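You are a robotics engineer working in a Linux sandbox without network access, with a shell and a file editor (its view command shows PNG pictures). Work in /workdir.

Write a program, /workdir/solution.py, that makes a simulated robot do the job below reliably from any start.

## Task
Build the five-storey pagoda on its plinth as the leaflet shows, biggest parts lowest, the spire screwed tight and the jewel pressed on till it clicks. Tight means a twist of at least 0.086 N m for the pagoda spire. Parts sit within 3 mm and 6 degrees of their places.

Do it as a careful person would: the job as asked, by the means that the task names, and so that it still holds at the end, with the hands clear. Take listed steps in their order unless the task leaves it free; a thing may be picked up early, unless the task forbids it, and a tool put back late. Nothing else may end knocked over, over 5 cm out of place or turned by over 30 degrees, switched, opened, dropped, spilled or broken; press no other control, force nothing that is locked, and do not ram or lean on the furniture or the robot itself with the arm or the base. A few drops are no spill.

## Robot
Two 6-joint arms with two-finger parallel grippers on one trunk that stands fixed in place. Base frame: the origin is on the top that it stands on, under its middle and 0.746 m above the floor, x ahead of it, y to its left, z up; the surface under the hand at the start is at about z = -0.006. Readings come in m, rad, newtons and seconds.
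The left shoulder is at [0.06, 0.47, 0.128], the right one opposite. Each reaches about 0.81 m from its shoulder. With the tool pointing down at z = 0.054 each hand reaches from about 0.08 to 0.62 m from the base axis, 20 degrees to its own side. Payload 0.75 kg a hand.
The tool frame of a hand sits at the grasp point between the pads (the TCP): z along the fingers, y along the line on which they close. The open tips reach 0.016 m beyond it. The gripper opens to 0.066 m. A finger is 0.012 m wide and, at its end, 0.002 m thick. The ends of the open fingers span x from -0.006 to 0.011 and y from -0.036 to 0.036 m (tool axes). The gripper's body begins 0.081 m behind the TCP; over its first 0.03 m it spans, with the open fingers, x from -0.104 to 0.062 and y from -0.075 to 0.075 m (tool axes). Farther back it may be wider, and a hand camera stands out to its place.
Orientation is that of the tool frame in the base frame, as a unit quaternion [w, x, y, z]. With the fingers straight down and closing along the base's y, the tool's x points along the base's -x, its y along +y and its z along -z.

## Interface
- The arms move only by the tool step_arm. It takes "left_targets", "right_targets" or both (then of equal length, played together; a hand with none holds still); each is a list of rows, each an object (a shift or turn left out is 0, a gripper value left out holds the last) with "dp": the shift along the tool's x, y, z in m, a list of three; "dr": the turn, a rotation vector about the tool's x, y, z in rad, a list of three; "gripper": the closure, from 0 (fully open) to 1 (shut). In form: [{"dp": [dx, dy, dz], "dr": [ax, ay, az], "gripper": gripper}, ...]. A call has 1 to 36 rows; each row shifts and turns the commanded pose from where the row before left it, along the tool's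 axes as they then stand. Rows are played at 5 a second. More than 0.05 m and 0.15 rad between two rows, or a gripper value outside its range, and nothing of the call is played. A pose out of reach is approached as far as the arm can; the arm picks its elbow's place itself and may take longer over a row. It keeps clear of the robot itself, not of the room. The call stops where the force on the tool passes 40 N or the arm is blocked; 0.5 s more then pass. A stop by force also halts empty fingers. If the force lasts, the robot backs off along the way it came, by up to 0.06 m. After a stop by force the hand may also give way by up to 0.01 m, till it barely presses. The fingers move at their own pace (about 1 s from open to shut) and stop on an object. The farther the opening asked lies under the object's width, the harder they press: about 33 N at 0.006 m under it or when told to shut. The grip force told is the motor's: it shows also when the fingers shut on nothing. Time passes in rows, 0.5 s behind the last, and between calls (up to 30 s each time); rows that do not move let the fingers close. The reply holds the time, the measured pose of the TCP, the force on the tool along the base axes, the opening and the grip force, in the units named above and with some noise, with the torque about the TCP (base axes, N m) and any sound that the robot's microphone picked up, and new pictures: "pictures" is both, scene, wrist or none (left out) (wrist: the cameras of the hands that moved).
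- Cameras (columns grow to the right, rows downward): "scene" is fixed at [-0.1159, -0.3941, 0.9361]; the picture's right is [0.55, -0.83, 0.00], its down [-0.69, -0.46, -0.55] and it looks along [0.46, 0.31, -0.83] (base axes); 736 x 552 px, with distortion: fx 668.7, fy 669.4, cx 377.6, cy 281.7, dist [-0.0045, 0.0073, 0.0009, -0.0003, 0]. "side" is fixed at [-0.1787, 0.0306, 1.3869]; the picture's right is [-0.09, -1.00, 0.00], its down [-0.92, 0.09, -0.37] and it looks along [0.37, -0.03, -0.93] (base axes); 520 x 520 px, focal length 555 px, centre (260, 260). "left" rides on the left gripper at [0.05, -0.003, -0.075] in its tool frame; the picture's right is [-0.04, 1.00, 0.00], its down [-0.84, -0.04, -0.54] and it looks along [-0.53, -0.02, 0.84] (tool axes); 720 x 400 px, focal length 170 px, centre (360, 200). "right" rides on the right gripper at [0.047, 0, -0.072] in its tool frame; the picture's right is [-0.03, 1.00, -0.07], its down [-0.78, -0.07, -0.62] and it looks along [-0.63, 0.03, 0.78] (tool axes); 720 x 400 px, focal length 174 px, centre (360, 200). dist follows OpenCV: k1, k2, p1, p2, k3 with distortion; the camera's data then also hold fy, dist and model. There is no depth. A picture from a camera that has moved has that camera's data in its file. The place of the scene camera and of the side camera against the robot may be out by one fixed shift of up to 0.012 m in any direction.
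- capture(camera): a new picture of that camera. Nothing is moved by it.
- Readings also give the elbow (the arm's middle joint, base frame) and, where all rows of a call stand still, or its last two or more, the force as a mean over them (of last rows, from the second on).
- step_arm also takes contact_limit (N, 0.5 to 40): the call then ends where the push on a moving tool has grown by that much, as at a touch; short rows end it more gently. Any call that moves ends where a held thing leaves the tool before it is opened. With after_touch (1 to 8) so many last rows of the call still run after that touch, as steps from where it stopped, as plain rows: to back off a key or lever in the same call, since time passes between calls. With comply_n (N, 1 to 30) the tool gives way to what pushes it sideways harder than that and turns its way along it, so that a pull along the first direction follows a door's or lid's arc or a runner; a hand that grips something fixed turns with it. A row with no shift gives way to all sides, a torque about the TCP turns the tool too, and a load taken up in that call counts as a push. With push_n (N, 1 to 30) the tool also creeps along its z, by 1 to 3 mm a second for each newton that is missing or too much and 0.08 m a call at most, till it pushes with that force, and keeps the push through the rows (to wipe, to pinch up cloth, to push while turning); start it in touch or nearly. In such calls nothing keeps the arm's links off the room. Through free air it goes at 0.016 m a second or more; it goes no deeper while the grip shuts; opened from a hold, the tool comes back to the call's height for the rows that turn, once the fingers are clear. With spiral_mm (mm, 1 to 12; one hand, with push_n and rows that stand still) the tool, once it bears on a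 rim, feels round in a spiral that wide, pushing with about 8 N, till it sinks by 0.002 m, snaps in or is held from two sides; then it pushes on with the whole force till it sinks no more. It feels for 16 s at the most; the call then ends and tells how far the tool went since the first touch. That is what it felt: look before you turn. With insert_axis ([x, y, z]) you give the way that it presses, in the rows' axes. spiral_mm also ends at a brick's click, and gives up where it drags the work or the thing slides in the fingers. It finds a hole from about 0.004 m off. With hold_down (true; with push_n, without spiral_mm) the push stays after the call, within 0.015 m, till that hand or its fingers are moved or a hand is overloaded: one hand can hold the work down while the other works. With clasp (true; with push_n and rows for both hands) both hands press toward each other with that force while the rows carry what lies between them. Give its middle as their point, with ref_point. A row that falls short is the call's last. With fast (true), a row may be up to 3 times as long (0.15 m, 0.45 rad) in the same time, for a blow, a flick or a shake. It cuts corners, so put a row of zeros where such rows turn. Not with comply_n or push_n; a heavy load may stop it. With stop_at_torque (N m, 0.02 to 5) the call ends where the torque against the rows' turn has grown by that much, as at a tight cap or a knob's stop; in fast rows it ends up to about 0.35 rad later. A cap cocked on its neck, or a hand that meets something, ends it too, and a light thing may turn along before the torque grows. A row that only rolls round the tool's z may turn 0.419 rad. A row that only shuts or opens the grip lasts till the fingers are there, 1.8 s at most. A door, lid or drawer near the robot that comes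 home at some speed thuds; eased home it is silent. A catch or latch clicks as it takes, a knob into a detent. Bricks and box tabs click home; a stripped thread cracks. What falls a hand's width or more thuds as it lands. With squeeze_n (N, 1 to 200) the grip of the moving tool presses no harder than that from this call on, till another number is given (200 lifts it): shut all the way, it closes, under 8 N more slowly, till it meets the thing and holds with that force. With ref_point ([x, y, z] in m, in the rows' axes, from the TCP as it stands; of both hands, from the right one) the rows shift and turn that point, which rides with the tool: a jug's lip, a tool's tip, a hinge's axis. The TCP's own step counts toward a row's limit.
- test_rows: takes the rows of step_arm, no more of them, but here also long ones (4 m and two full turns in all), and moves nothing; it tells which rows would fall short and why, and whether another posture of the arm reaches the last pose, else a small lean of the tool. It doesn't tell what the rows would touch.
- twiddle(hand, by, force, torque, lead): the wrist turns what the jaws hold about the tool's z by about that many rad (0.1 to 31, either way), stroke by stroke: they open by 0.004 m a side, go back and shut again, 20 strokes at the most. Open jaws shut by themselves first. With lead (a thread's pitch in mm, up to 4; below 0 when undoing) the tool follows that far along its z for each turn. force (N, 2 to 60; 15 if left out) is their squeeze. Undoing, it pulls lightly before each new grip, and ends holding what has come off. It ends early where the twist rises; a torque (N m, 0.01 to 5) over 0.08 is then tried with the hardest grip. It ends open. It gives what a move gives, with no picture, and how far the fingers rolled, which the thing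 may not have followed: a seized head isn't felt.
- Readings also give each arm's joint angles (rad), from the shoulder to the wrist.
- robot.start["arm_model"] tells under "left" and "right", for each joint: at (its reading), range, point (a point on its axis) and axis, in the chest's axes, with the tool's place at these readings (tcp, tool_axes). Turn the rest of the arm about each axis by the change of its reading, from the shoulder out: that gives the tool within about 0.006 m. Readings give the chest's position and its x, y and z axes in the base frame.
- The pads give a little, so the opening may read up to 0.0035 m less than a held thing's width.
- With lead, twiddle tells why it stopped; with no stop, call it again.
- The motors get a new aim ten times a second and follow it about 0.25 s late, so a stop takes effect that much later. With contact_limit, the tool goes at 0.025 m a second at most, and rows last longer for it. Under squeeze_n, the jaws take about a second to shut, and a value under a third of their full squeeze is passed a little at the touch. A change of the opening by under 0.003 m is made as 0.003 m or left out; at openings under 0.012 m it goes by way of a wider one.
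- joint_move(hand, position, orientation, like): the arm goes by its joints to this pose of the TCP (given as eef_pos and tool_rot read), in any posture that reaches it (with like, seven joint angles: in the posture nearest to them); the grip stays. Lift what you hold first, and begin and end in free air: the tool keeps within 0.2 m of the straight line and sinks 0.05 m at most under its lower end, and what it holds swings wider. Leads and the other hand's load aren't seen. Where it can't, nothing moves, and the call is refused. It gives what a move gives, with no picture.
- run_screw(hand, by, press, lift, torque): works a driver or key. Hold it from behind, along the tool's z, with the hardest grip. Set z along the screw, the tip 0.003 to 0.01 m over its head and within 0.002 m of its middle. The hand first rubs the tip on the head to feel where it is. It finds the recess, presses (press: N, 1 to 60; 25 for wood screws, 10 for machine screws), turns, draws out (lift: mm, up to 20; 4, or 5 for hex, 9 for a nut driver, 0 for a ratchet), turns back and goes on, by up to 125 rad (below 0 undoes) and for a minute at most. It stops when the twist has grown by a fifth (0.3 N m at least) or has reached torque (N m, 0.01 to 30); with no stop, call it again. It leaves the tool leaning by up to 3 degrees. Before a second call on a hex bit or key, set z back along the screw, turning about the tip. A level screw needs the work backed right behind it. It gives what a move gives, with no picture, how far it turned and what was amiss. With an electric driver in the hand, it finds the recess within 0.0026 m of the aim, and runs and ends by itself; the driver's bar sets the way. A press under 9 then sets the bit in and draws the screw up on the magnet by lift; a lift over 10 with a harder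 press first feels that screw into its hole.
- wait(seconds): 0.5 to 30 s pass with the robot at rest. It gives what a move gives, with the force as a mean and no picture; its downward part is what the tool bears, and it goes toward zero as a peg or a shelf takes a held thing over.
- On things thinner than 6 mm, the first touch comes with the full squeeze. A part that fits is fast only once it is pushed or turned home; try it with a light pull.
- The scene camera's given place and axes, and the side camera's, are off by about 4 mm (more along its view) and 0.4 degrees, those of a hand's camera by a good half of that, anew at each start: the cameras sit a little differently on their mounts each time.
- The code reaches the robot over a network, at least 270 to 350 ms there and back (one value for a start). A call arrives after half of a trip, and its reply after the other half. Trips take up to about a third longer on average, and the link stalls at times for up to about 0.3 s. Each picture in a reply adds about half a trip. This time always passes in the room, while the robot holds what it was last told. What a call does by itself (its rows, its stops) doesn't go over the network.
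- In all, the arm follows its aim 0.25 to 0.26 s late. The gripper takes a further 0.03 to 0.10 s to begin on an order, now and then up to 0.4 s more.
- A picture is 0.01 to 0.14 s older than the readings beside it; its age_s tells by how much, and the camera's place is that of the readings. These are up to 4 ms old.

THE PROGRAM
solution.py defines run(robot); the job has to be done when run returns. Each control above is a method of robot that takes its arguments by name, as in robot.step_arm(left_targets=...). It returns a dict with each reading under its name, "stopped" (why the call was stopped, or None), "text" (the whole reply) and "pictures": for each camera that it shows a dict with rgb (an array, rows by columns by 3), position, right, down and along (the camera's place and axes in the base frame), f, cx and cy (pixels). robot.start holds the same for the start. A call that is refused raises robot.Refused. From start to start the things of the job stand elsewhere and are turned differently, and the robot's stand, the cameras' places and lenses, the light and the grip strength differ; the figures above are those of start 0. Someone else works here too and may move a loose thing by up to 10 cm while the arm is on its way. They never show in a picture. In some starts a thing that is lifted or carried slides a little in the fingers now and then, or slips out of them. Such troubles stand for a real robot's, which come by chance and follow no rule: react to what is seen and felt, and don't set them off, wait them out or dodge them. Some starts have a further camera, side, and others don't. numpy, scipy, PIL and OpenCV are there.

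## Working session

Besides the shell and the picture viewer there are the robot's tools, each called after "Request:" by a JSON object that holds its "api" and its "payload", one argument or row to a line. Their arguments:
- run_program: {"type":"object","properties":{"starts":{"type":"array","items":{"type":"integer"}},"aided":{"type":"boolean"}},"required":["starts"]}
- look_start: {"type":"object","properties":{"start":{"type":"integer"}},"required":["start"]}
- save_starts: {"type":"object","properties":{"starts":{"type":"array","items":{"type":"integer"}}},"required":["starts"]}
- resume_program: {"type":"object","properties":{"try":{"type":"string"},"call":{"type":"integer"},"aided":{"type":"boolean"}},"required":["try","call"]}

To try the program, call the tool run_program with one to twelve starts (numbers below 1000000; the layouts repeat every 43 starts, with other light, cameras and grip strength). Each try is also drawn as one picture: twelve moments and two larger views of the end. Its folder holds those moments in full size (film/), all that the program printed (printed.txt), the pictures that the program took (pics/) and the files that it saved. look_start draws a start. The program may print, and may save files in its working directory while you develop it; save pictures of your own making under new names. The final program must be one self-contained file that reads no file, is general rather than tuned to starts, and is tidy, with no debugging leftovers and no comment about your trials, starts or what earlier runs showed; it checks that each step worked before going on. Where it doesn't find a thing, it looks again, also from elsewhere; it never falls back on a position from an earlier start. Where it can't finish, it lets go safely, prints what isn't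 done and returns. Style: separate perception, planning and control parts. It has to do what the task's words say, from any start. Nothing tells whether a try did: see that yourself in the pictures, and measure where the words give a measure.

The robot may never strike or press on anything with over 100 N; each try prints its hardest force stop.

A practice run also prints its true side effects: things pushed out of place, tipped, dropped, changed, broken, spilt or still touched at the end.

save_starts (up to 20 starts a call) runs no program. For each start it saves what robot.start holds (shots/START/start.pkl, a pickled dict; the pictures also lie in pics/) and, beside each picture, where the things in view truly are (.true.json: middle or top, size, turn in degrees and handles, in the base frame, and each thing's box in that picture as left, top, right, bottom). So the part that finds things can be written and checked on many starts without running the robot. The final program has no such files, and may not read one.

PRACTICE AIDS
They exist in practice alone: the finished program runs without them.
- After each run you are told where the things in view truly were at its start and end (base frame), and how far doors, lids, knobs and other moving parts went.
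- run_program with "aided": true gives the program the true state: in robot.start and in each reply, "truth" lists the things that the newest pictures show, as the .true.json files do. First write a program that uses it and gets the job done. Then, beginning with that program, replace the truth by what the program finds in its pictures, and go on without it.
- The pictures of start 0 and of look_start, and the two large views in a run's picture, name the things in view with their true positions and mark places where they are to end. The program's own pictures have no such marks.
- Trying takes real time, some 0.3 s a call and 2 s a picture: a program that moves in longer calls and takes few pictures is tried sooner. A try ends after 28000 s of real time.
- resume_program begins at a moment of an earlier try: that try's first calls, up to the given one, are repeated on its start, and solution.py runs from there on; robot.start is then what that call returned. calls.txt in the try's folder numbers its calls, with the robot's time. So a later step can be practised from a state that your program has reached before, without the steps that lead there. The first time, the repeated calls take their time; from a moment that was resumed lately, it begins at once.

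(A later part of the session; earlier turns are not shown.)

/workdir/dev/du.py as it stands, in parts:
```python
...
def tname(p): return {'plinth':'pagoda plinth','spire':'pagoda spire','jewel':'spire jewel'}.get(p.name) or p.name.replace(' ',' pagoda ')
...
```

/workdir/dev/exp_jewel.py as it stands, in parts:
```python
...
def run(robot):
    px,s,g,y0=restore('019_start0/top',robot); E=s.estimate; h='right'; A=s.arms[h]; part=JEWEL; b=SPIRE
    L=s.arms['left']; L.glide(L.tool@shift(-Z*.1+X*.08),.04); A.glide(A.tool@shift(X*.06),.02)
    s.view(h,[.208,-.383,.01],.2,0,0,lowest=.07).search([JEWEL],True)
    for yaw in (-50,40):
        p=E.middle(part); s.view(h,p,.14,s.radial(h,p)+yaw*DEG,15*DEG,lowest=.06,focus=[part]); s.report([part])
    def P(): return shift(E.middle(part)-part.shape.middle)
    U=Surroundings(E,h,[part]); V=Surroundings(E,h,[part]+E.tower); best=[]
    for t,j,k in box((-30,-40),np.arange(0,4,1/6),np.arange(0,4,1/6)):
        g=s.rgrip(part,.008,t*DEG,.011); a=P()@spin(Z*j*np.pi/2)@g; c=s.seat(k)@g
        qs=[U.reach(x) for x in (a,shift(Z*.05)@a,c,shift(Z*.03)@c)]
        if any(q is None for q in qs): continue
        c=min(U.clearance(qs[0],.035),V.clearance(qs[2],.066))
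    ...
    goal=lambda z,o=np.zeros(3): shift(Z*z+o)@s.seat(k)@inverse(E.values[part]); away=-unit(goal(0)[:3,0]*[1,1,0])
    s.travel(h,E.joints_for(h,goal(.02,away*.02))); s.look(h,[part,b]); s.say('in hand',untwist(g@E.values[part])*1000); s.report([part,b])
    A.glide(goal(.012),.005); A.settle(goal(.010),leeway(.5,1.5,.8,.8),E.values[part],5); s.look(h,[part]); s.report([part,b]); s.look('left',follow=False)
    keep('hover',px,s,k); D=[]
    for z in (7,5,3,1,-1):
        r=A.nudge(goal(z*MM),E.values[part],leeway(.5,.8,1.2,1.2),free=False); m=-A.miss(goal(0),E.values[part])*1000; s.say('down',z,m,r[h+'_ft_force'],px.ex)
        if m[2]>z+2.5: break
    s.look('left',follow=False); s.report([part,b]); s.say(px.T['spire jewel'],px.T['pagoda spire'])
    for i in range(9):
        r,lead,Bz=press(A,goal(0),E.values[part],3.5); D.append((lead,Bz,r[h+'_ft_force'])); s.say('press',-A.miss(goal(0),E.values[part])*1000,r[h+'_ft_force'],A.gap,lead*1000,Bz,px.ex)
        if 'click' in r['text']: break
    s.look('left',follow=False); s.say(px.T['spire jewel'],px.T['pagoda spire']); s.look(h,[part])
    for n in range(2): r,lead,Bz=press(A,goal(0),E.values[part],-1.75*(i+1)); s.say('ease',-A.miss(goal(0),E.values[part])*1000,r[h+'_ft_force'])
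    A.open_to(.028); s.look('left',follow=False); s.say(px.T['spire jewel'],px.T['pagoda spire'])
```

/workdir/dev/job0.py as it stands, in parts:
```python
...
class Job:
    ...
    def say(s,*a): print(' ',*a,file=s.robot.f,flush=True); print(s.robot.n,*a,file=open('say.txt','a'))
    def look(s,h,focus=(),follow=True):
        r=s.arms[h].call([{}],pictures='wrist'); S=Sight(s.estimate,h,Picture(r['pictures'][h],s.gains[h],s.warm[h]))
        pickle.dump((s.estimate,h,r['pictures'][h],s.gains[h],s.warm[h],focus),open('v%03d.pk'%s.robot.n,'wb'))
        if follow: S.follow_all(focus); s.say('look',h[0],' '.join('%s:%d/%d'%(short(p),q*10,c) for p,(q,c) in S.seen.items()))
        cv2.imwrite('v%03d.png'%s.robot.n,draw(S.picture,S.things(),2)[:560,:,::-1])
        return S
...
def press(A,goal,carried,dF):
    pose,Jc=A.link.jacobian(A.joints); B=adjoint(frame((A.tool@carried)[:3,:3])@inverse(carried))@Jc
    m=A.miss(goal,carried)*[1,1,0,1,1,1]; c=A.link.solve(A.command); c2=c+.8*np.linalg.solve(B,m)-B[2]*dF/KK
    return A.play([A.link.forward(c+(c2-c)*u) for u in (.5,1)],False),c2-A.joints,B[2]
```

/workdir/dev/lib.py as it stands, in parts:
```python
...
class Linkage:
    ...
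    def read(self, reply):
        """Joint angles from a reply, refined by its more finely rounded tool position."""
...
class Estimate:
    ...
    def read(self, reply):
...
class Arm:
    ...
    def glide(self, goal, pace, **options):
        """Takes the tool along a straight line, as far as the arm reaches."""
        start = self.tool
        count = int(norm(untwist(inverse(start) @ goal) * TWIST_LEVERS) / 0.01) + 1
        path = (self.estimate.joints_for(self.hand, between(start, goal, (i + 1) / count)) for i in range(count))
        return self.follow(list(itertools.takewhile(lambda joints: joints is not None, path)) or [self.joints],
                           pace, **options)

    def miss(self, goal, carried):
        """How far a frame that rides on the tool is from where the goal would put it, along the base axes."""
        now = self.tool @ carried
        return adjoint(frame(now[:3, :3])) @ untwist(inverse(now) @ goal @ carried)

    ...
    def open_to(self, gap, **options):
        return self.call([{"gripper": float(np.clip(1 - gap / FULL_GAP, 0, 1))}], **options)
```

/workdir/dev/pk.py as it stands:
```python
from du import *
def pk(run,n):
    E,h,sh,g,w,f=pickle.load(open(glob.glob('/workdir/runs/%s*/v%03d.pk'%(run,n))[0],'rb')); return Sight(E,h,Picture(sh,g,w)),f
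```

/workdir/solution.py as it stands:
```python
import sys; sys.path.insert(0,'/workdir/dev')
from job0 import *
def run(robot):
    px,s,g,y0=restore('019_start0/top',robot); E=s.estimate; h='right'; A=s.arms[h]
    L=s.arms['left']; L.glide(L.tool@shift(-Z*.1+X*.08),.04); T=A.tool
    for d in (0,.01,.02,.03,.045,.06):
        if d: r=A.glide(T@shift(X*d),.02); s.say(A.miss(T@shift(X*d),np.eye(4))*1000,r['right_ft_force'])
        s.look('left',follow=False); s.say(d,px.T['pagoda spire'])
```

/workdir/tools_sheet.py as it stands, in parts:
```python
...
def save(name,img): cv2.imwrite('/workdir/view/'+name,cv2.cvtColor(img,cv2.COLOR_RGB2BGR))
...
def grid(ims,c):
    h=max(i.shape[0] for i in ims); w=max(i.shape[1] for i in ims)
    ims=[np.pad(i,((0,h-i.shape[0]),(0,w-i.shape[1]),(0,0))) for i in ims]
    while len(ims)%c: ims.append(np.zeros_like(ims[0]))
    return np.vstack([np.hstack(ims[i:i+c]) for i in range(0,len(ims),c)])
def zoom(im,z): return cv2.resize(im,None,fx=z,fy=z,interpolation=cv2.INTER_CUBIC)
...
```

View /workdir/view/a.png

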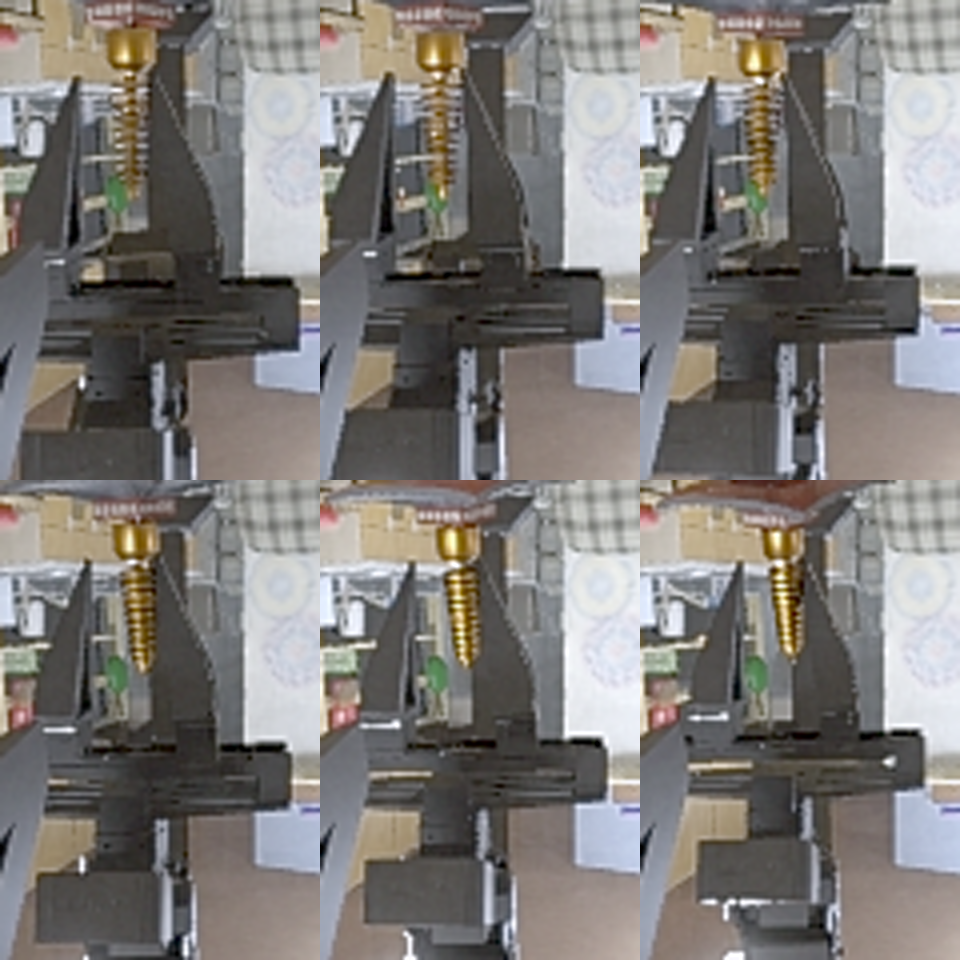

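```bash
cd /workdir
sed -e 's/L=s.arms\[.left.\]; L.glide(L.tool@shift(-Z\*.1+X\*.08),.04); A.glide/A.open_to(.066); L=s.arms["left"]; L.glide(L.tool@shift(-Z*.1+X*.08),.04); A.anchor(); A.glide/' dev/exp_jewel.py > solution.py; grep -c "A.open_to(.066); L=" solution.py
```

```text
1
```

Request:
{"api": "resume_program", "payload": {
  "try": "019_start0",
  "call": 461,
  "aided": true
}}

```text
start 0: the program ran to its end; ended at 1194 s after 56 calls; force stops 0; side effects: none; picture: runs/025_start0/film.png
truly, at the start (base frame, m): pagoda plinth middle [0.313, -0.065, 0.008], turned -89.0 degrees; biggest pagoda storey middle [0.258, -0.268, 0.028], turned -180.0 degrees; biggest pagoda roof middle [0.491, 0.251, 0.011], turned -149.0 degrees; big pagoda storey middle [0.357, -0.465, 0.022], turned -5.0 degrees; big pagoda roof middle [0.453, 0.077, 0.011], turned 79.0 degrees; medium pagoda storey middle [0.229, -0.181, 0.025], turned -161.0 degrees; medium pagoda roof middle [0.328, 0.123, 0.011], turned 92.0 degrees; small pagoda storey middle [0.302, -0.363, 0.025], turned -31.0 degrees; small pagoda roof middle [0.342, 0.278, 0.011], turned -4.0 degrees; smallest pagoda storey middle [0.322, -0.23, 0.026], turned -98.0 degrees; smallest pagoda roof middle [0.398, -0.247, 0.01], turned 67.0 degrees; pagoda spire middle [0.41, -0.352, 0.009], turned -177.0 degrees; spire jewel middle [0.208, -0.38, 0.01], turned 172.0 degrees; storey board middle [0.319, -0.31, 0.001], turned -99.0 degrees; roof board middle [0.404, 0.175, -0.002], turned -103.0 degrees
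truly, at the end (base frame, m): pagoda plinth middle [0.313, -0.065, 0.008], turned -89.0 degrees; biggest pagoda roof middle [0.313, -0.065, 0.051], turned -179.0 degrees; big pagoda roof middle [0.313, -0.064, 0.09], turned 2.0 degrees; medium pagoda roof middle [0.314, -0.064, 0.129], turned 92.0 degrees; small pagoda storey middle [0.314, -0.064, 0.162], turned 2.0 degrees; small pagoda roof middle [0.314, -0.064, 0.167], turned -88.0 degrees; smallest pagoda storey middle [0.314, -0.064, 0.202], turned 1.0 degrees; smallest pagoda roof middle [0.313, -0.064, 0.206], turned 91.0 degrees; pagoda spire middle [0.314, -0.064, 0.252], turned 134.0 degrees; spire jewel middle [0.314, -0.064, 0.29], turned -29.0 degrees; roof board middle [0.404, 0.175, -0.002], turned -103.0 degrees; pagoda leaflet middle [0.607, -0.155, 0.126], turned -102.0 degrees; storey board middle [0.319, -0.31, 0.001], turned -99.0 degrees
CK hover 496
```

```bash
cd /workdir; cat runs/025_start0/say.txt | cut -c1-400 | sed "s/'name'://g;s/'size': [^]]*],//g"; python3 - <<'P'
import sys; sys.path.insert(0,'dev')
from pk import *
ims=[]
fs=sorted(glob.glob('runs/025_start0/v*.png'))
for f in fs[-8:]: ims.append(rd(f)[120:420,590:850])
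save('a.png',grid(ims,4))
P
```

```text
467 look r ro0:8/0 pl:8/2 ro1:8/1
469 look r je:10/0
469 scale 0.996 je[-1.8 -2.   3.8] 1.2/0;
471 look r ro0:6/1 pl:9/0 ro1:6/0 ro2:8/0 st3:6/2 je:10/1
471 scale 0.996 je[-1.9 -2.3  3.2] 1.8/0;
471 [[  0.63 -30.     0.5    1.  ]
 [  0.63 -30.     0.33   2.67]
 [  0.63 -30.     0.33   1.  ]
 [  0.64 -30.     0.67   1.  ]
 [  0.64 -30.     0.17   2.67]]
474 look r je:10/0
476 look r je:10/0
476 scale 0.996 je[-2.  -2.3  3.3] 2.0/0;
482 at grip False [-0.78 -0.69 -0.47  3.55  2.44 -0.02]
483 gap 12.0
485 look r je:9/1
485 in hand [  -0.65    0.57   -0.46   -5.68    3.96 -785.41] 12.0
485 scale 0.996 je[-2.2 -1.7  2.6] 0.7/0;
488 look r ro4:9/1 sp:8/1 je:8/0
488 in hand [  -0.69    0.59   -0.43   -9.86    1.64 -784.95]
488 scale 0.996 je[-0.6 -2.2  2.8] 0.9/1; sp[-0.8 -2.   4.4] 0.6/0;
495 look r ro4:9/2 je:8/0
495 scale 0.996 je[-0.6 -1.9  2.6] 0.1/0; sp[-0.8 -2.1  4.4] 0.6/0;
497 down 7 [  0.58   0.21   6.31  -3.15   0.33 -17.2 ] [-0.4, 0.9, 1.6] {}
498 down 5 [  0.58   0.21   6.31  -3.15   0.33 -17.2 ] [0.6, 0.9, 2.2] {}
499 down 3 [  0.5    0.07   4.19  -6.07   1.27 -16.12] [1.4, 2.1, 1.2] {}
500 down 1 [  0.35  -0.36   0.8  -10.52   3.34 -16.29] [1.7, 1.9, 1.5] {}
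501 down -1 [  0.48  -0.03   0.79  -9.34   2.74 -15.78] [0.9, 2.2, 1.7] {}
502 scale 0.996 je[-0.6 -2.1  2.7] 0.6/1; sp[-0.8 -2.1  4.4] 0.6/0;
502 { 'spire jewel', 'centre': [0.314, -0.065, 0.291],  'yaw': -23.0, 'tilt': 1, 'foot_top_z': [0.282, 0.3]} { 'pagoda spire', 'centre': [0.314, -0.065, 0.252],  'yaw': 137.0, 'tilt': 0, 'foot_top_z': [0.218, 0.287]}
503 press [-0.43 -0.38 -0.11  0.89  1.05 -0.65] [1.5, 2.2, 6.2] 0.012 [0.83 5.75 7.77 6.38 9.01 2.25] [-0.02 -0.48 -0.38 -0.07 -0.08 -0.  ] {}
504 press [-1.19 -1.33 -0.38 -1.    4.88 -3.06] [0.8, 0.7, 9.6] 0.012 [ 1.77 14.79 10.84 13.1  13.09 -0.35] [-0.02 -0.48 -0.38 -0.07 -0.08 -0.  ] {}
505 press [-2.4  -1.44 -0.47 -3.15  9.42  1.1 ] [0.4, -0.1, 11.5] 0.012 [ 2.72 23.85 16.05 14.82 13.29  2.77] [-0.02 -0.48 -0.38 -0.07 -0.08 -0.  ] {}
506 press [-2.43 -1.7  -0.55 -2.03 11.4  -3.97] [0.8, -0.6, 14.6] 0.012 [ 3.92 32.6  21.59 17.21 12.76 -0.14] [-0.02 -0.47 -0.38 -0.07 -0.08 -0.  ] {}
507 press [-2.45 -0.99 -2.07 -3.7  12.44  0.42] [1.0, -1.3, 17.8] 0.012 [ 5.34 39.69 25.11 17.55 15.52  1.93] [-0.02 -0.47 -0.38 -0.07 -0.08 -0.  ] {}
508 press [ -2.45  -0.6   -6.14 -11.65  15.51   1.96] [1.5, 1.0, 21.4] 0.0116 [ 6.43 41.4  29.11 17.92 15.33  5.39] [-0.02 -0.47 -0.38 -0.06 -0.08 -0.  ] {}
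509 press [-1.75  0.04 -7.   -3.3  10.18 -3.89] [1.8, 2.4, 27.8] 0.0114 [ 6.58 45.69 37.03 22.66 17.72  0.55] [-0.02 -0.48 -0.38 -0.06 -0.08 -0.  ] {}
510 press [-1.88 -0.09 -7.6  -4.45 10.74 -3.72] [1.9, 2.1, 31.3] 0.0116 [ 6.71 48.77 48.69 26.34 15.05 -1.18] [-0.02 -0.48 -0.38 -0.07 -0.08 -0.  ] {}
511 press [ -3.59  -1.76 -16.33 -19.84  22.03  -3.87] [1.0, -1.0, 22.5] 0.0124 [ 6.76 50.   41.48 26.37 14.35 -4.33] [-0.02 -0.48 -0.38 -0.07 -0.08 -0.  ] {}
512 { 'spire jewel', 'centre': [0.311, -0.066, 0.29],  'yaw': -33.0, 'tilt': 1, 'foot_top_z': [0.28, 0.299]} { 'pagoda spire', 'centre': [0.312, -0.065, 0.252],  'yaw': 134.0, 'tilt': 1, 'foot_top_z': [0.218, 0.286]}
513 look r ro4:9/15 je:6/3
514 ease [  1.52   4.07 -16.29   2.81 -20.54  22.06] [-1.4, -0.4, 8.4]
515 ease [ 10.04   3.1   -8.68  11.2  -54.05   9.15] [-0.6, -0.7, -2.2]
517 { 'spire jewel', 'centre': [0.314, -0.064, 0.29],  'yaw': -29.0, 'tilt': 0, 'foot_top_z': [0.281, 0.299]} { 'pagoda spire', 'centre': [0.314, -0.064, 0.252],  'yaw': 134.0, 'tilt': 0, 'foot_top_z': [0.218, 0.287]}
```

View /workdir/view/a.png

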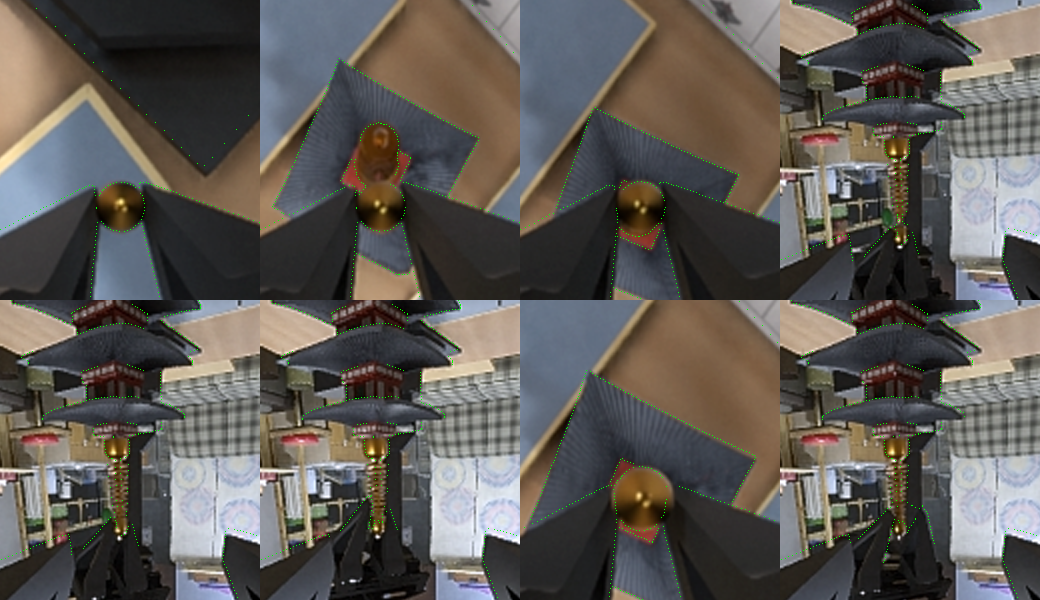

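```bash
cd /workdir && grep -i "heard\|click" runs/025_start0/trace.txt runs/025_start0/calls.txt | cut -c1-250; grep "^49[5-9]\|^50[0-9]" runs/025_start0/trace.txt | cut -c1-150; ls runs/025_start0/pics | tail -5; python3 - <<'P'
import sys; sys.path.insert(0,'dev')
from pk import *
ims=[]
for n in (496,502,512,517):
    S,_=pk('025',n); ims.append(zoom((255*(np.clip(S.picture.rgb[120:205,340:385],0,255)/255)**.7).astype(np.uint8),7))
save('a.png',grid(ims,4))
P
```

```text
495 [0.0+1.6] 1165.8 step r 1 {'pictures': 'wrist'} [0.3022, -0.0669, 0.3042] [-0.7, -0.2, 0.6] [-0.02, 0.03, -0.04] 0.012 32.6 {}
496 [0.3+2.0] 1167.2 step l 1 {'pictures': 'wrist'} [0.4457, 0.1016, 0.2803] [-5.3, 1.8, -0.7] [0.04, 0.0, 0.07] 0.0462 0.1 {}
497 [0.1+1.6] 1168.7 step r 2 {} [0.3021, -0.0671, 0.3016] [-0.4, 0.9, 1.6] [-0.04, 0.11, -0.01] 0.012 32.8 {}
498 [0.0+1.3] 1169.9 step r 2 {} [0.3021, -0.0671, 0.3016] [0.6, 0.9, 2.2] [-0.05, 0.09, 0.01] 0.012 32.8 {}
499 [0.0+1.7] 1171.1 step r 2 {} [0.3022, -0.067, 0.2996] [1.4, 2.1, 1.2] [-0.05, 0.08, -0.05] 0.012 33.1 {}
500 [0.0+4.5] 1172.3 step r 2 {} [0.3021, -0.0675, 0.2962] [1.7, 1.9, 1.5] [-0.05, 0.06, -0.03] 0.012 32.7 {}
501 [0.0+5.1] 1173.5 step r 2 {} [0.3022, -0.0672, 0.2962] [0.9, 2.2, 1.7] [-0.08, 0.06, -0.01] 0.012 32.6 {}
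502 [0.0+3.6] 1174.5 step l 1 {'pictures': 'wrist'} [0.4457, 0.1016, 0.2803] [-4.2, 1.4, -1.1] [-0.01, -0.02, 0.08] 0.0462 0.1 {}
503 [0.1+6.7] 1176.1 step r 2 {} [0.3012, -0.0679, 0.2952] [1.5, 2.2, 6.2] [0.09, -0.08, 0.05] 0.012 33.1 {}
504 [0.0+5.5] 1177.3 step r 2 {} [0.3007, -0.0686, 0.2951] [0.8, 0.7, 9.6] [0.16, -0.14, 0.03] 0.012 32.7 {}
505 [0.0+6.4] 1178.5 step r 2 {} [0.2993, -0.069, 0.2951] [0.4, -0.1, 11.5] [0.15, -0.21, 0.02] 0.012 33.0 {}
506 [0.0+6.2] 1179.8 step r 2 {} [0.2994, -0.0691, 0.295] [0.8, -0.6, 14.6] [0.16, -0.21, 0.06] 0.012 33.0 {}
507 [0.0+6.4] 1181.0 step r 2 {} [0.2996, -0.0682, 0.2934] [1.0, -1.3, 17.8] [0.06, -0.12, -0.01] 0.012 32.7 {}
508 [0.0+7.4] 1182.3 step r 2 {} [0.2995, -0.0677, 0.2894] [1.5, 1.0, 21.4] [0.02, -0.13, 0.01] 0.0116 32.6 {}
509 [0.0+7.4] 1183.7 step r 2 {} [0.3003, -0.0674, 0.2884] [1.8, 2.4, 27.8] [0.01, -0.13, -0.01] 0.0114 33.1 {}
575_left.png
576_right.json
576_right.png
580_left.json
580_left.png
```

View /workdir/view/a.png

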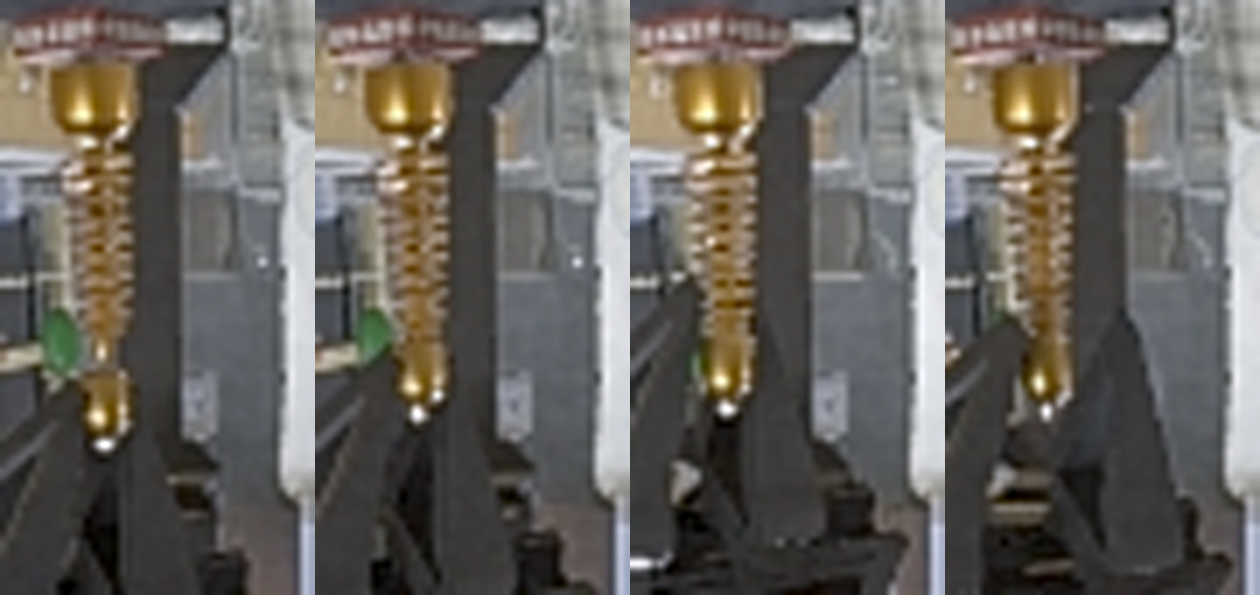

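```bash
cd /workdir && sed -i 's/^KK=.*/KK=np.array([85,300,230,85,200,20.])/' dev/job0.py && python3 - <<'P'
s=open('solution.py').read()
s=s[:s.index("    for i in range(9):")]
s=s.replace("for yaw in (-50,40):","for yaw in (40,):")
s+='''    tt=lambda: [px.T[tname(p)]['foot_top_z'] for p in (ROOFS[4],SPIRE,JEWEL)]
    for n in (0,2,4,7):
        for i in range(n):
            r,lead,Bz=press(A,goal(0),E.values[part],2); s.say('press',-A.miss(goal(0),E.values[part])*1000,r[h+'_ft_force'],A.gap,lead*1000,px.ex)
        if n: s.look('left',follow=False); s.say('pressed',tt())
        r=A.glide(goal(.005),.004,free=False); s.look('left',follow=False); s.say('PULL',-A.miss(goal(0),E.values[part])*1000,r[h+'_ft_force'],tt())
        r=A.glide(goal(.0005),.004,free=False); s.say('back',-A.miss(goal(0),E.values[part])*1000,r[h+'_ft_force'],px.ex)
    A.open_to(.04); s.look('left',follow=False); s.say(tt())
'''
open('solution.py','w').write(s)
P
```

```text
(no output)
```

Request:
{"api": "resume_program", "payload": {
  "try": "019_start0",
  "call": 461,
  "aided": true
}}

```text
start 0: the program ran to its end; ended at 1205 s after 69 calls; force stops 1, the hardest at 41 N; side effects: none; picture: runs/026_start0/film.png
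truly, at the start (base frame, m): pagoda plinth middle [0.313, -0.065, 0.008], turned -89.0 degrees; biggest pagoda storey middle [0.258, -0.268, 0.028], turned -180.0 degrees; biggest pagoda roof middle [0.491, 0.251, 0.011], turned -149.0 degrees; big pagoda storey middle [0.357, -0.465, 0.022], turned -5.0 degrees; big pagoda roof middle [0.453, 0.077, 0.011], turned 79.0 degrees; medium pagoda storey middle [0.229, -0.181, 0.025], turned -161.0 degrees; medium pagoda roof middle [0.328, 0.123, 0.011], turned 92.0 degrees; small pagoda storey middle [0.302, -0.363, 0.025], turned -31.0 degrees; small pagoda roof middle [0.342, 0.278, 0.011], turned -4.0 degrees; smallest pagoda storey middle [0.322, -0.23, 0.026], turned -98.0 degrees; smallest pagoda roof middle [0.398, -0.247, 0.01], turned 67.0 degrees; pagoda spire middle [0.41, -0.352, 0.009], turned -177.0 degrees; spire jewel middle [0.208, -0.38, 0.01], turned 172.0 degrees; storey board middle [0.319, -0.31, 0.001], turned -99.0 degrees; roof board middle [0.404, 0.175, -0.002], turned -103.0 degrees
truly, at the end (base frame, m): pagoda plinth middle [0.313, -0.065, 0.008], turned -89.0 degrees; biggest pagoda roof middle [0.314, -0.065, 0.051], turned -179.0 degrees; big pagoda roof middle [0.314, -0.065, 0.09], turned 2.0 degrees; medium pagoda roof middle [0.314, -0.065, 0.129], turned 92.0 degrees; small pagoda storey middle [0.314, -0.065, 0.162], turned 2.0 degrees; small pagoda roof middle [0.314, -0.065, 0.167], turned -87.0 degrees; smallest pagoda storey middle [0.314, -0.066, 0.202], turned 2.0 degrees; smallest pagoda roof middle [0.314, -0.066, 0.206], turned 92.0 degrees; pagoda spire middle [0.314, -0.066, 0.252], turned 136.0 degrees; spire jewel middle [0.204, 0.278, 0.0], turned -13.0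 degrees; roof board middle [0.404, 0.175, -0.002], turned -103.0 degrees; pagoda leaflet middle [0.607, -0.155, 0.126], turned -102.0 degrees; storey board middle [0.319, -0.31, 0.001], turned -99.0 degrees
CK hover 494
```

```bash
cd /workdir; sed -n '/down 7/,$p' runs/026_start0/say.txt | cut -c1-300 | sed "s/'name'://g;s/'size': [^]]*],//g"; grep -i "heard\|click" runs/026_start0/trace.txt | cut -c1-250
```

```text
495 down 7 [ 0.44  0.52  7.18 -9.15  3.6  -4.43] [1.9, 1.7, 1.6] {'stops so far': '1, the hardest at 41 N'}
496 down 5 [  0.44   0.72   4.23 -11.59   4.3   -2.15] [0.9, 2.4, 1.0] {'stops so far': '1, the hardest at 41 N'}
497 down 3 [  0.49   1.21   1.03 -11.49   5.02  -1.93] [0.9, 3.1, 1.8] {'stops so far': '1, the hardest at 41 N'}
498 down 1 [  0.53   1.15   0.99 -11.65   5.06  -2.24] [-0.6, -0.6, -1.7] {'stops so far': '1, the hardest at 41 N'}
499 down -1 [  0.5    1.71  -2.04 -11.79   5.74  -1.35] [1.5, 3.0, 2.8] {'stops so far': '1, the hardest at 41 N'}
500 scale 0.996 je[-0.5 -2.4  0.9] 0.8/1; sp[-0.7 -3.1  3.5] 0.7/1;
500 { 'spire jewel', 'centre': [0.314, -0.063, 0.29],  'yaw': -27.0, 'tilt': 1, 'foot_top_z': [0.281, 0.299]} { 'pagoda spire', 'centre': [0.314, -0.064, 0.253],  'yaw': 137.0, 'tilt': 1, 'foot_top_z': [0.218, 0.287]}
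502 PULL [ 1.3   2.32  1.32 -8.22  4.06  7.63] [0.0, 1.0, -0.5] [[0.197, 0.217], [0.218, 0.287], [0.284, 0.303]]
503 back [ 1.8   2.18 -2.1  -6.11  1.48  6.2 ] [1.3, 3.4, 4.2] {'stops so far': '1, the hardest at 41 N'}
504 press [ 0.97  0.07 -2.35  0.82 -3.74  5.7 ] [1.8, 3.8, 4.6] 0.012 [ 7.89 -8.47  9.08 -1.82  8.91 15.95] {'stops so far': '1, the hardest at 41 N'}
505 press [-0.08 -0.42 -2.43  2.16 -3.59 -4.22] [0.8, 1.3, 4.1] 0.012 [ 5.97 -2.63  7.15  5.32 12.26  6.88] {'stops so far': '1, the hardest at 41 N'}
506 pressed [[0.197, 0.216], [0.218, 0.287], [0.281, 0.299]]
508 PULL [ 0.73  0.89  7.24  4.57 -5.69  5.95] [-2.0, -2.6, -2.5] [[0.197, 0.216], [0.218, 0.287], [0.29, 0.309]]
509 back [ 0.84  0.89  0.53 -0.76 -3.66  5.34] [1.2, 2.0, 3.0] {'stops so far': '1, the hardest at 41 N'}
510 press [ 0.57  1.17 -2.2   2.2  -0.1  -2.35] [0.1, 1.7, 1.7] 0.012 [ 0.74 -5.51  4.47  4.02 11.08  0.89] {'stops so far': '1, the hardest at 41 N'}
511 press [ 0.52  0.31 -2.46  0.32  0.6  -3.26] [1.6, 3.3, 6.3] 0.012 [ 1.83 -3.96  9.41  6.18 10.73 -1.08] {'stops so far': '1, the hardest at 41 N'}
512 press [-0.02 -0.   -2.49 -1.4   1.76  4.68] [0.8, 3.6, 7.3] 0.012 [ 3.74 -0.31 12.67  4.09 11.49  6.22] {'stops so far': '1, the hardest at 41 N'}
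513 press [ 0.04 -0.51 -2.48 -3.28 -1.66  3.49] [1.5, 2.3, 8.5] 0.012 [ 3.91  3.75 14.72  7.59 11.78  9.48] {'stops so far': '1, the hardest at 41 N'}
514 pressed [[0.197, 0.216], [0.218, 0.287], [0.281, 0.299]]
516 PULL [ 0.    1.77  5.3   2.85 -1.23  8.56] [-0.4, -2.8, -2.0] [[0.197, 0.216], [0.218, 0.287], [0.288, 0.307]]
517 back [ 1.45  2.25  3.36  7.33 -8.31  6.5 ] [0.1, 2.3, 3.5] {'stops so far': '1, the hardest at 41 N'}
518 press [ 0.62  0.47  3.34  6.52 -6.75  3.55] [0.7, 3.8, 5.8] 0.012 [ 0.59  1.64  8.33  5.19 16.56  6.97] {'stops so far': '1, the hardest at 41 N'}
519 press [ 0.02 -0.96  3.23  0.49 -3.25  2.48] [0.4, 0.6, 6.9] 0.012 [ 1.19  8.95  5.41  8.62 20.09  8.36] {'stops so far': '1, the hardest at 41 N'}
520 press [-0.49 -2.63  3.35 -6.68  1.53 -3.83] [-0.6, -0.3, 6.3] 0.012 [ 1.61 14.59  7.62 12.12 11.46  7.43] {'stops so far': '1, the hardest at 41 N'}
521 press [-0.97 -1.36  3.3  -1.94  6.21 -4.62] [0.0, -0.8, 8.8] 0.012 [ 2.53 18.32 12.12  9.7   6.37  5.08] {'stops so far': '1, the hardest at 41 N'}
522 press [-0.77  0.01  3.22 -1.13  3.03  3.61] [0.8, -0.3, 10.2] 0.012 [ 2.94 21.59 15.47  8.12  7.24  9.76] {'stops so far': '1, the hardest at 41 N'}
523 press [ 0.04  0.87  3.15  1.86 -0.11  3.3 ] [-0.6, -2.4, 12.1] 0.012 [ 3.67 23.89 19.04  8.79 11.76 11.46] {'stops so far': '1, the hardest at 41 N'}
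524 press [ 0.01  0.85  2.93  1.4  -1.19 -2.35] [-0.1, -0.9, 13.2] 0.012 [ 2.43 25.05 23.69 13.26 13.01  6.45] {'stops so far': '1, the hardest at 41 N'}
525 pressed [[0.197, 0.216], [0.218, 0.286], [0.286, 0.305]]
527 PULL [ 1.04  0.92  5.55 -0.35 -5.73  6.72] [-1.0, -1.7, -2.0] [[0.197, 0.216], [0.218, 0.287], [0.289, 0.307]]
528 back [  1.73   1.65   3.18   6.93 -10.54   6.1 ] [0.5, 3.6, 5.8] {'stops so far': '1, the hardest at 41 N'}
530 [[0.197, 0.216], [0.218, 0.287], [-0.008, 0.008]]
529 [0.0+4.5] 1203.7 step r 1 {} [0.3031, -0.0648, 0.3] [1.3, 1.1, 0.3] [0.04, -0.03, 0.01] 0.0398 0.0 {'heard': 'thud, thud, thud', 'stops so far': '1, the hardest at 41 N'}
```

```bash
cd /workdir && ls -la src dev && cat build.sh && wc -l src/*
```

```text
dev:
total 168
drwxr-xr-x  3 agent agent  4096 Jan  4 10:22 .
drwxr-xr-x 10 agent agent  4096 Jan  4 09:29 ..
drwxr-xr-x  2 agent agent  4096 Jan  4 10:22 __pycache__
-rw-r--r--  1 agent agent  3610 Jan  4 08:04 ba0.py
-rw-r--r--  1 agent agent  3777 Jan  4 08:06 ba1.py
-rw-r--r--  1 agent agent  3742 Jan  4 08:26 dims.py
-rw-r--r--  1 agent agent  1899 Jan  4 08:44 du.py
-rw-r--r--  1 agent agent  2539 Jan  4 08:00 ex.py
-rw-r--r--  1 agent agent  3090 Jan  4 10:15 exp_jewel.py
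-rw-r--r--  1 agent agent  3244 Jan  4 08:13 fing.py
-rw-r--r--  1 agent agent  5313 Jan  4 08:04 fit0.py
-rw-r--r--  1 agent agent  7598 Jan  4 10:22 job0.py
-rw-r--r--  1 agent agent  2297 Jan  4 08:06 kin0.py
-rw-r--r--  1 agent agent 60249 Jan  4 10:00 lib.py
-rw-r--r--  1 agent agent   161 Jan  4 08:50 pk.py
-rw-r--r--  1 agent agent  1517 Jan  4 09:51 rig.py
-rw-r--r--  1 agent agent   716 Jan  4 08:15 t1.py
-rw-r--r--  1 agent agent   399 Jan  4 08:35 t10.py
-rw-r--r--  1 agent agent  2437 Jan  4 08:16 t2.py
-rw-r--r--  1 agent agent   456 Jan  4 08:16 t3.py
-rw-r--r--  1 agent agent   947 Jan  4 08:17 t4.py
-rw-r--r--  1 agent agent   843 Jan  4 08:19 t5.py
-rw-r--r--  1 agent agent  2185 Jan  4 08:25 t6.py
-rw-r--r--  1 agent agent  1912 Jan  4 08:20 t7.py
-rw-r--r--  1 agent agent  2092 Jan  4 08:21 t8.py
-rw-r--r--  1 agent agent   793 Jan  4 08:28 t9.py

src:
total 80
drwxr-xr-x  2 agent agent  4096 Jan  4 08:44 .
drwxr-xr-x 10 agent agent  4096 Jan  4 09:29 ..
-rw-r--r--  1 agent agent  3048 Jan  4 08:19 00_geometry.py
-rw-r--r--  1 agent agent  7765 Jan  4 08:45 10_shapes.py
-rw-r--r--  1 agent agent  9863 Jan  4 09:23 20_vision.py
-rw-r--r--  1 agent agent  3544 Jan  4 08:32 25_arm.py
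-rw-r--r--  1 agent agent  8924 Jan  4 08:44 30_estimate.py
-rw-r--r--  1 agent agent 12370 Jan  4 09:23 35_sight.py
-rw-r--r--  1 agent agent  7254 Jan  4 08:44 40_plan.py
-rw-r--r--  1 agent agent  7467 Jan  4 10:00 50_control.py
#!/bin/bash
# joins src/*.py into lib.py (dev import) ; "final" also writes solution.py
cd /workdir; python3 - "$@" <<'P'
import glob,sys
s='\n\n'.join(open(f).read() for f in sorted(glob.glob('src/*.py')))
open('dev/lib.py','w').write(s)
if 'final' in sys.argv: open('solution.py','w').write(s)
P
  115 src/00_geometry.py
  152 src/10_shapes.py
  171 src/20_vision.py
   65 src/25_arm.py
  190 src/30_estimate.py
  206 src/35_sight.py
  120 src/40_plan.py
  141 src/50_control.py
 1160 total
```

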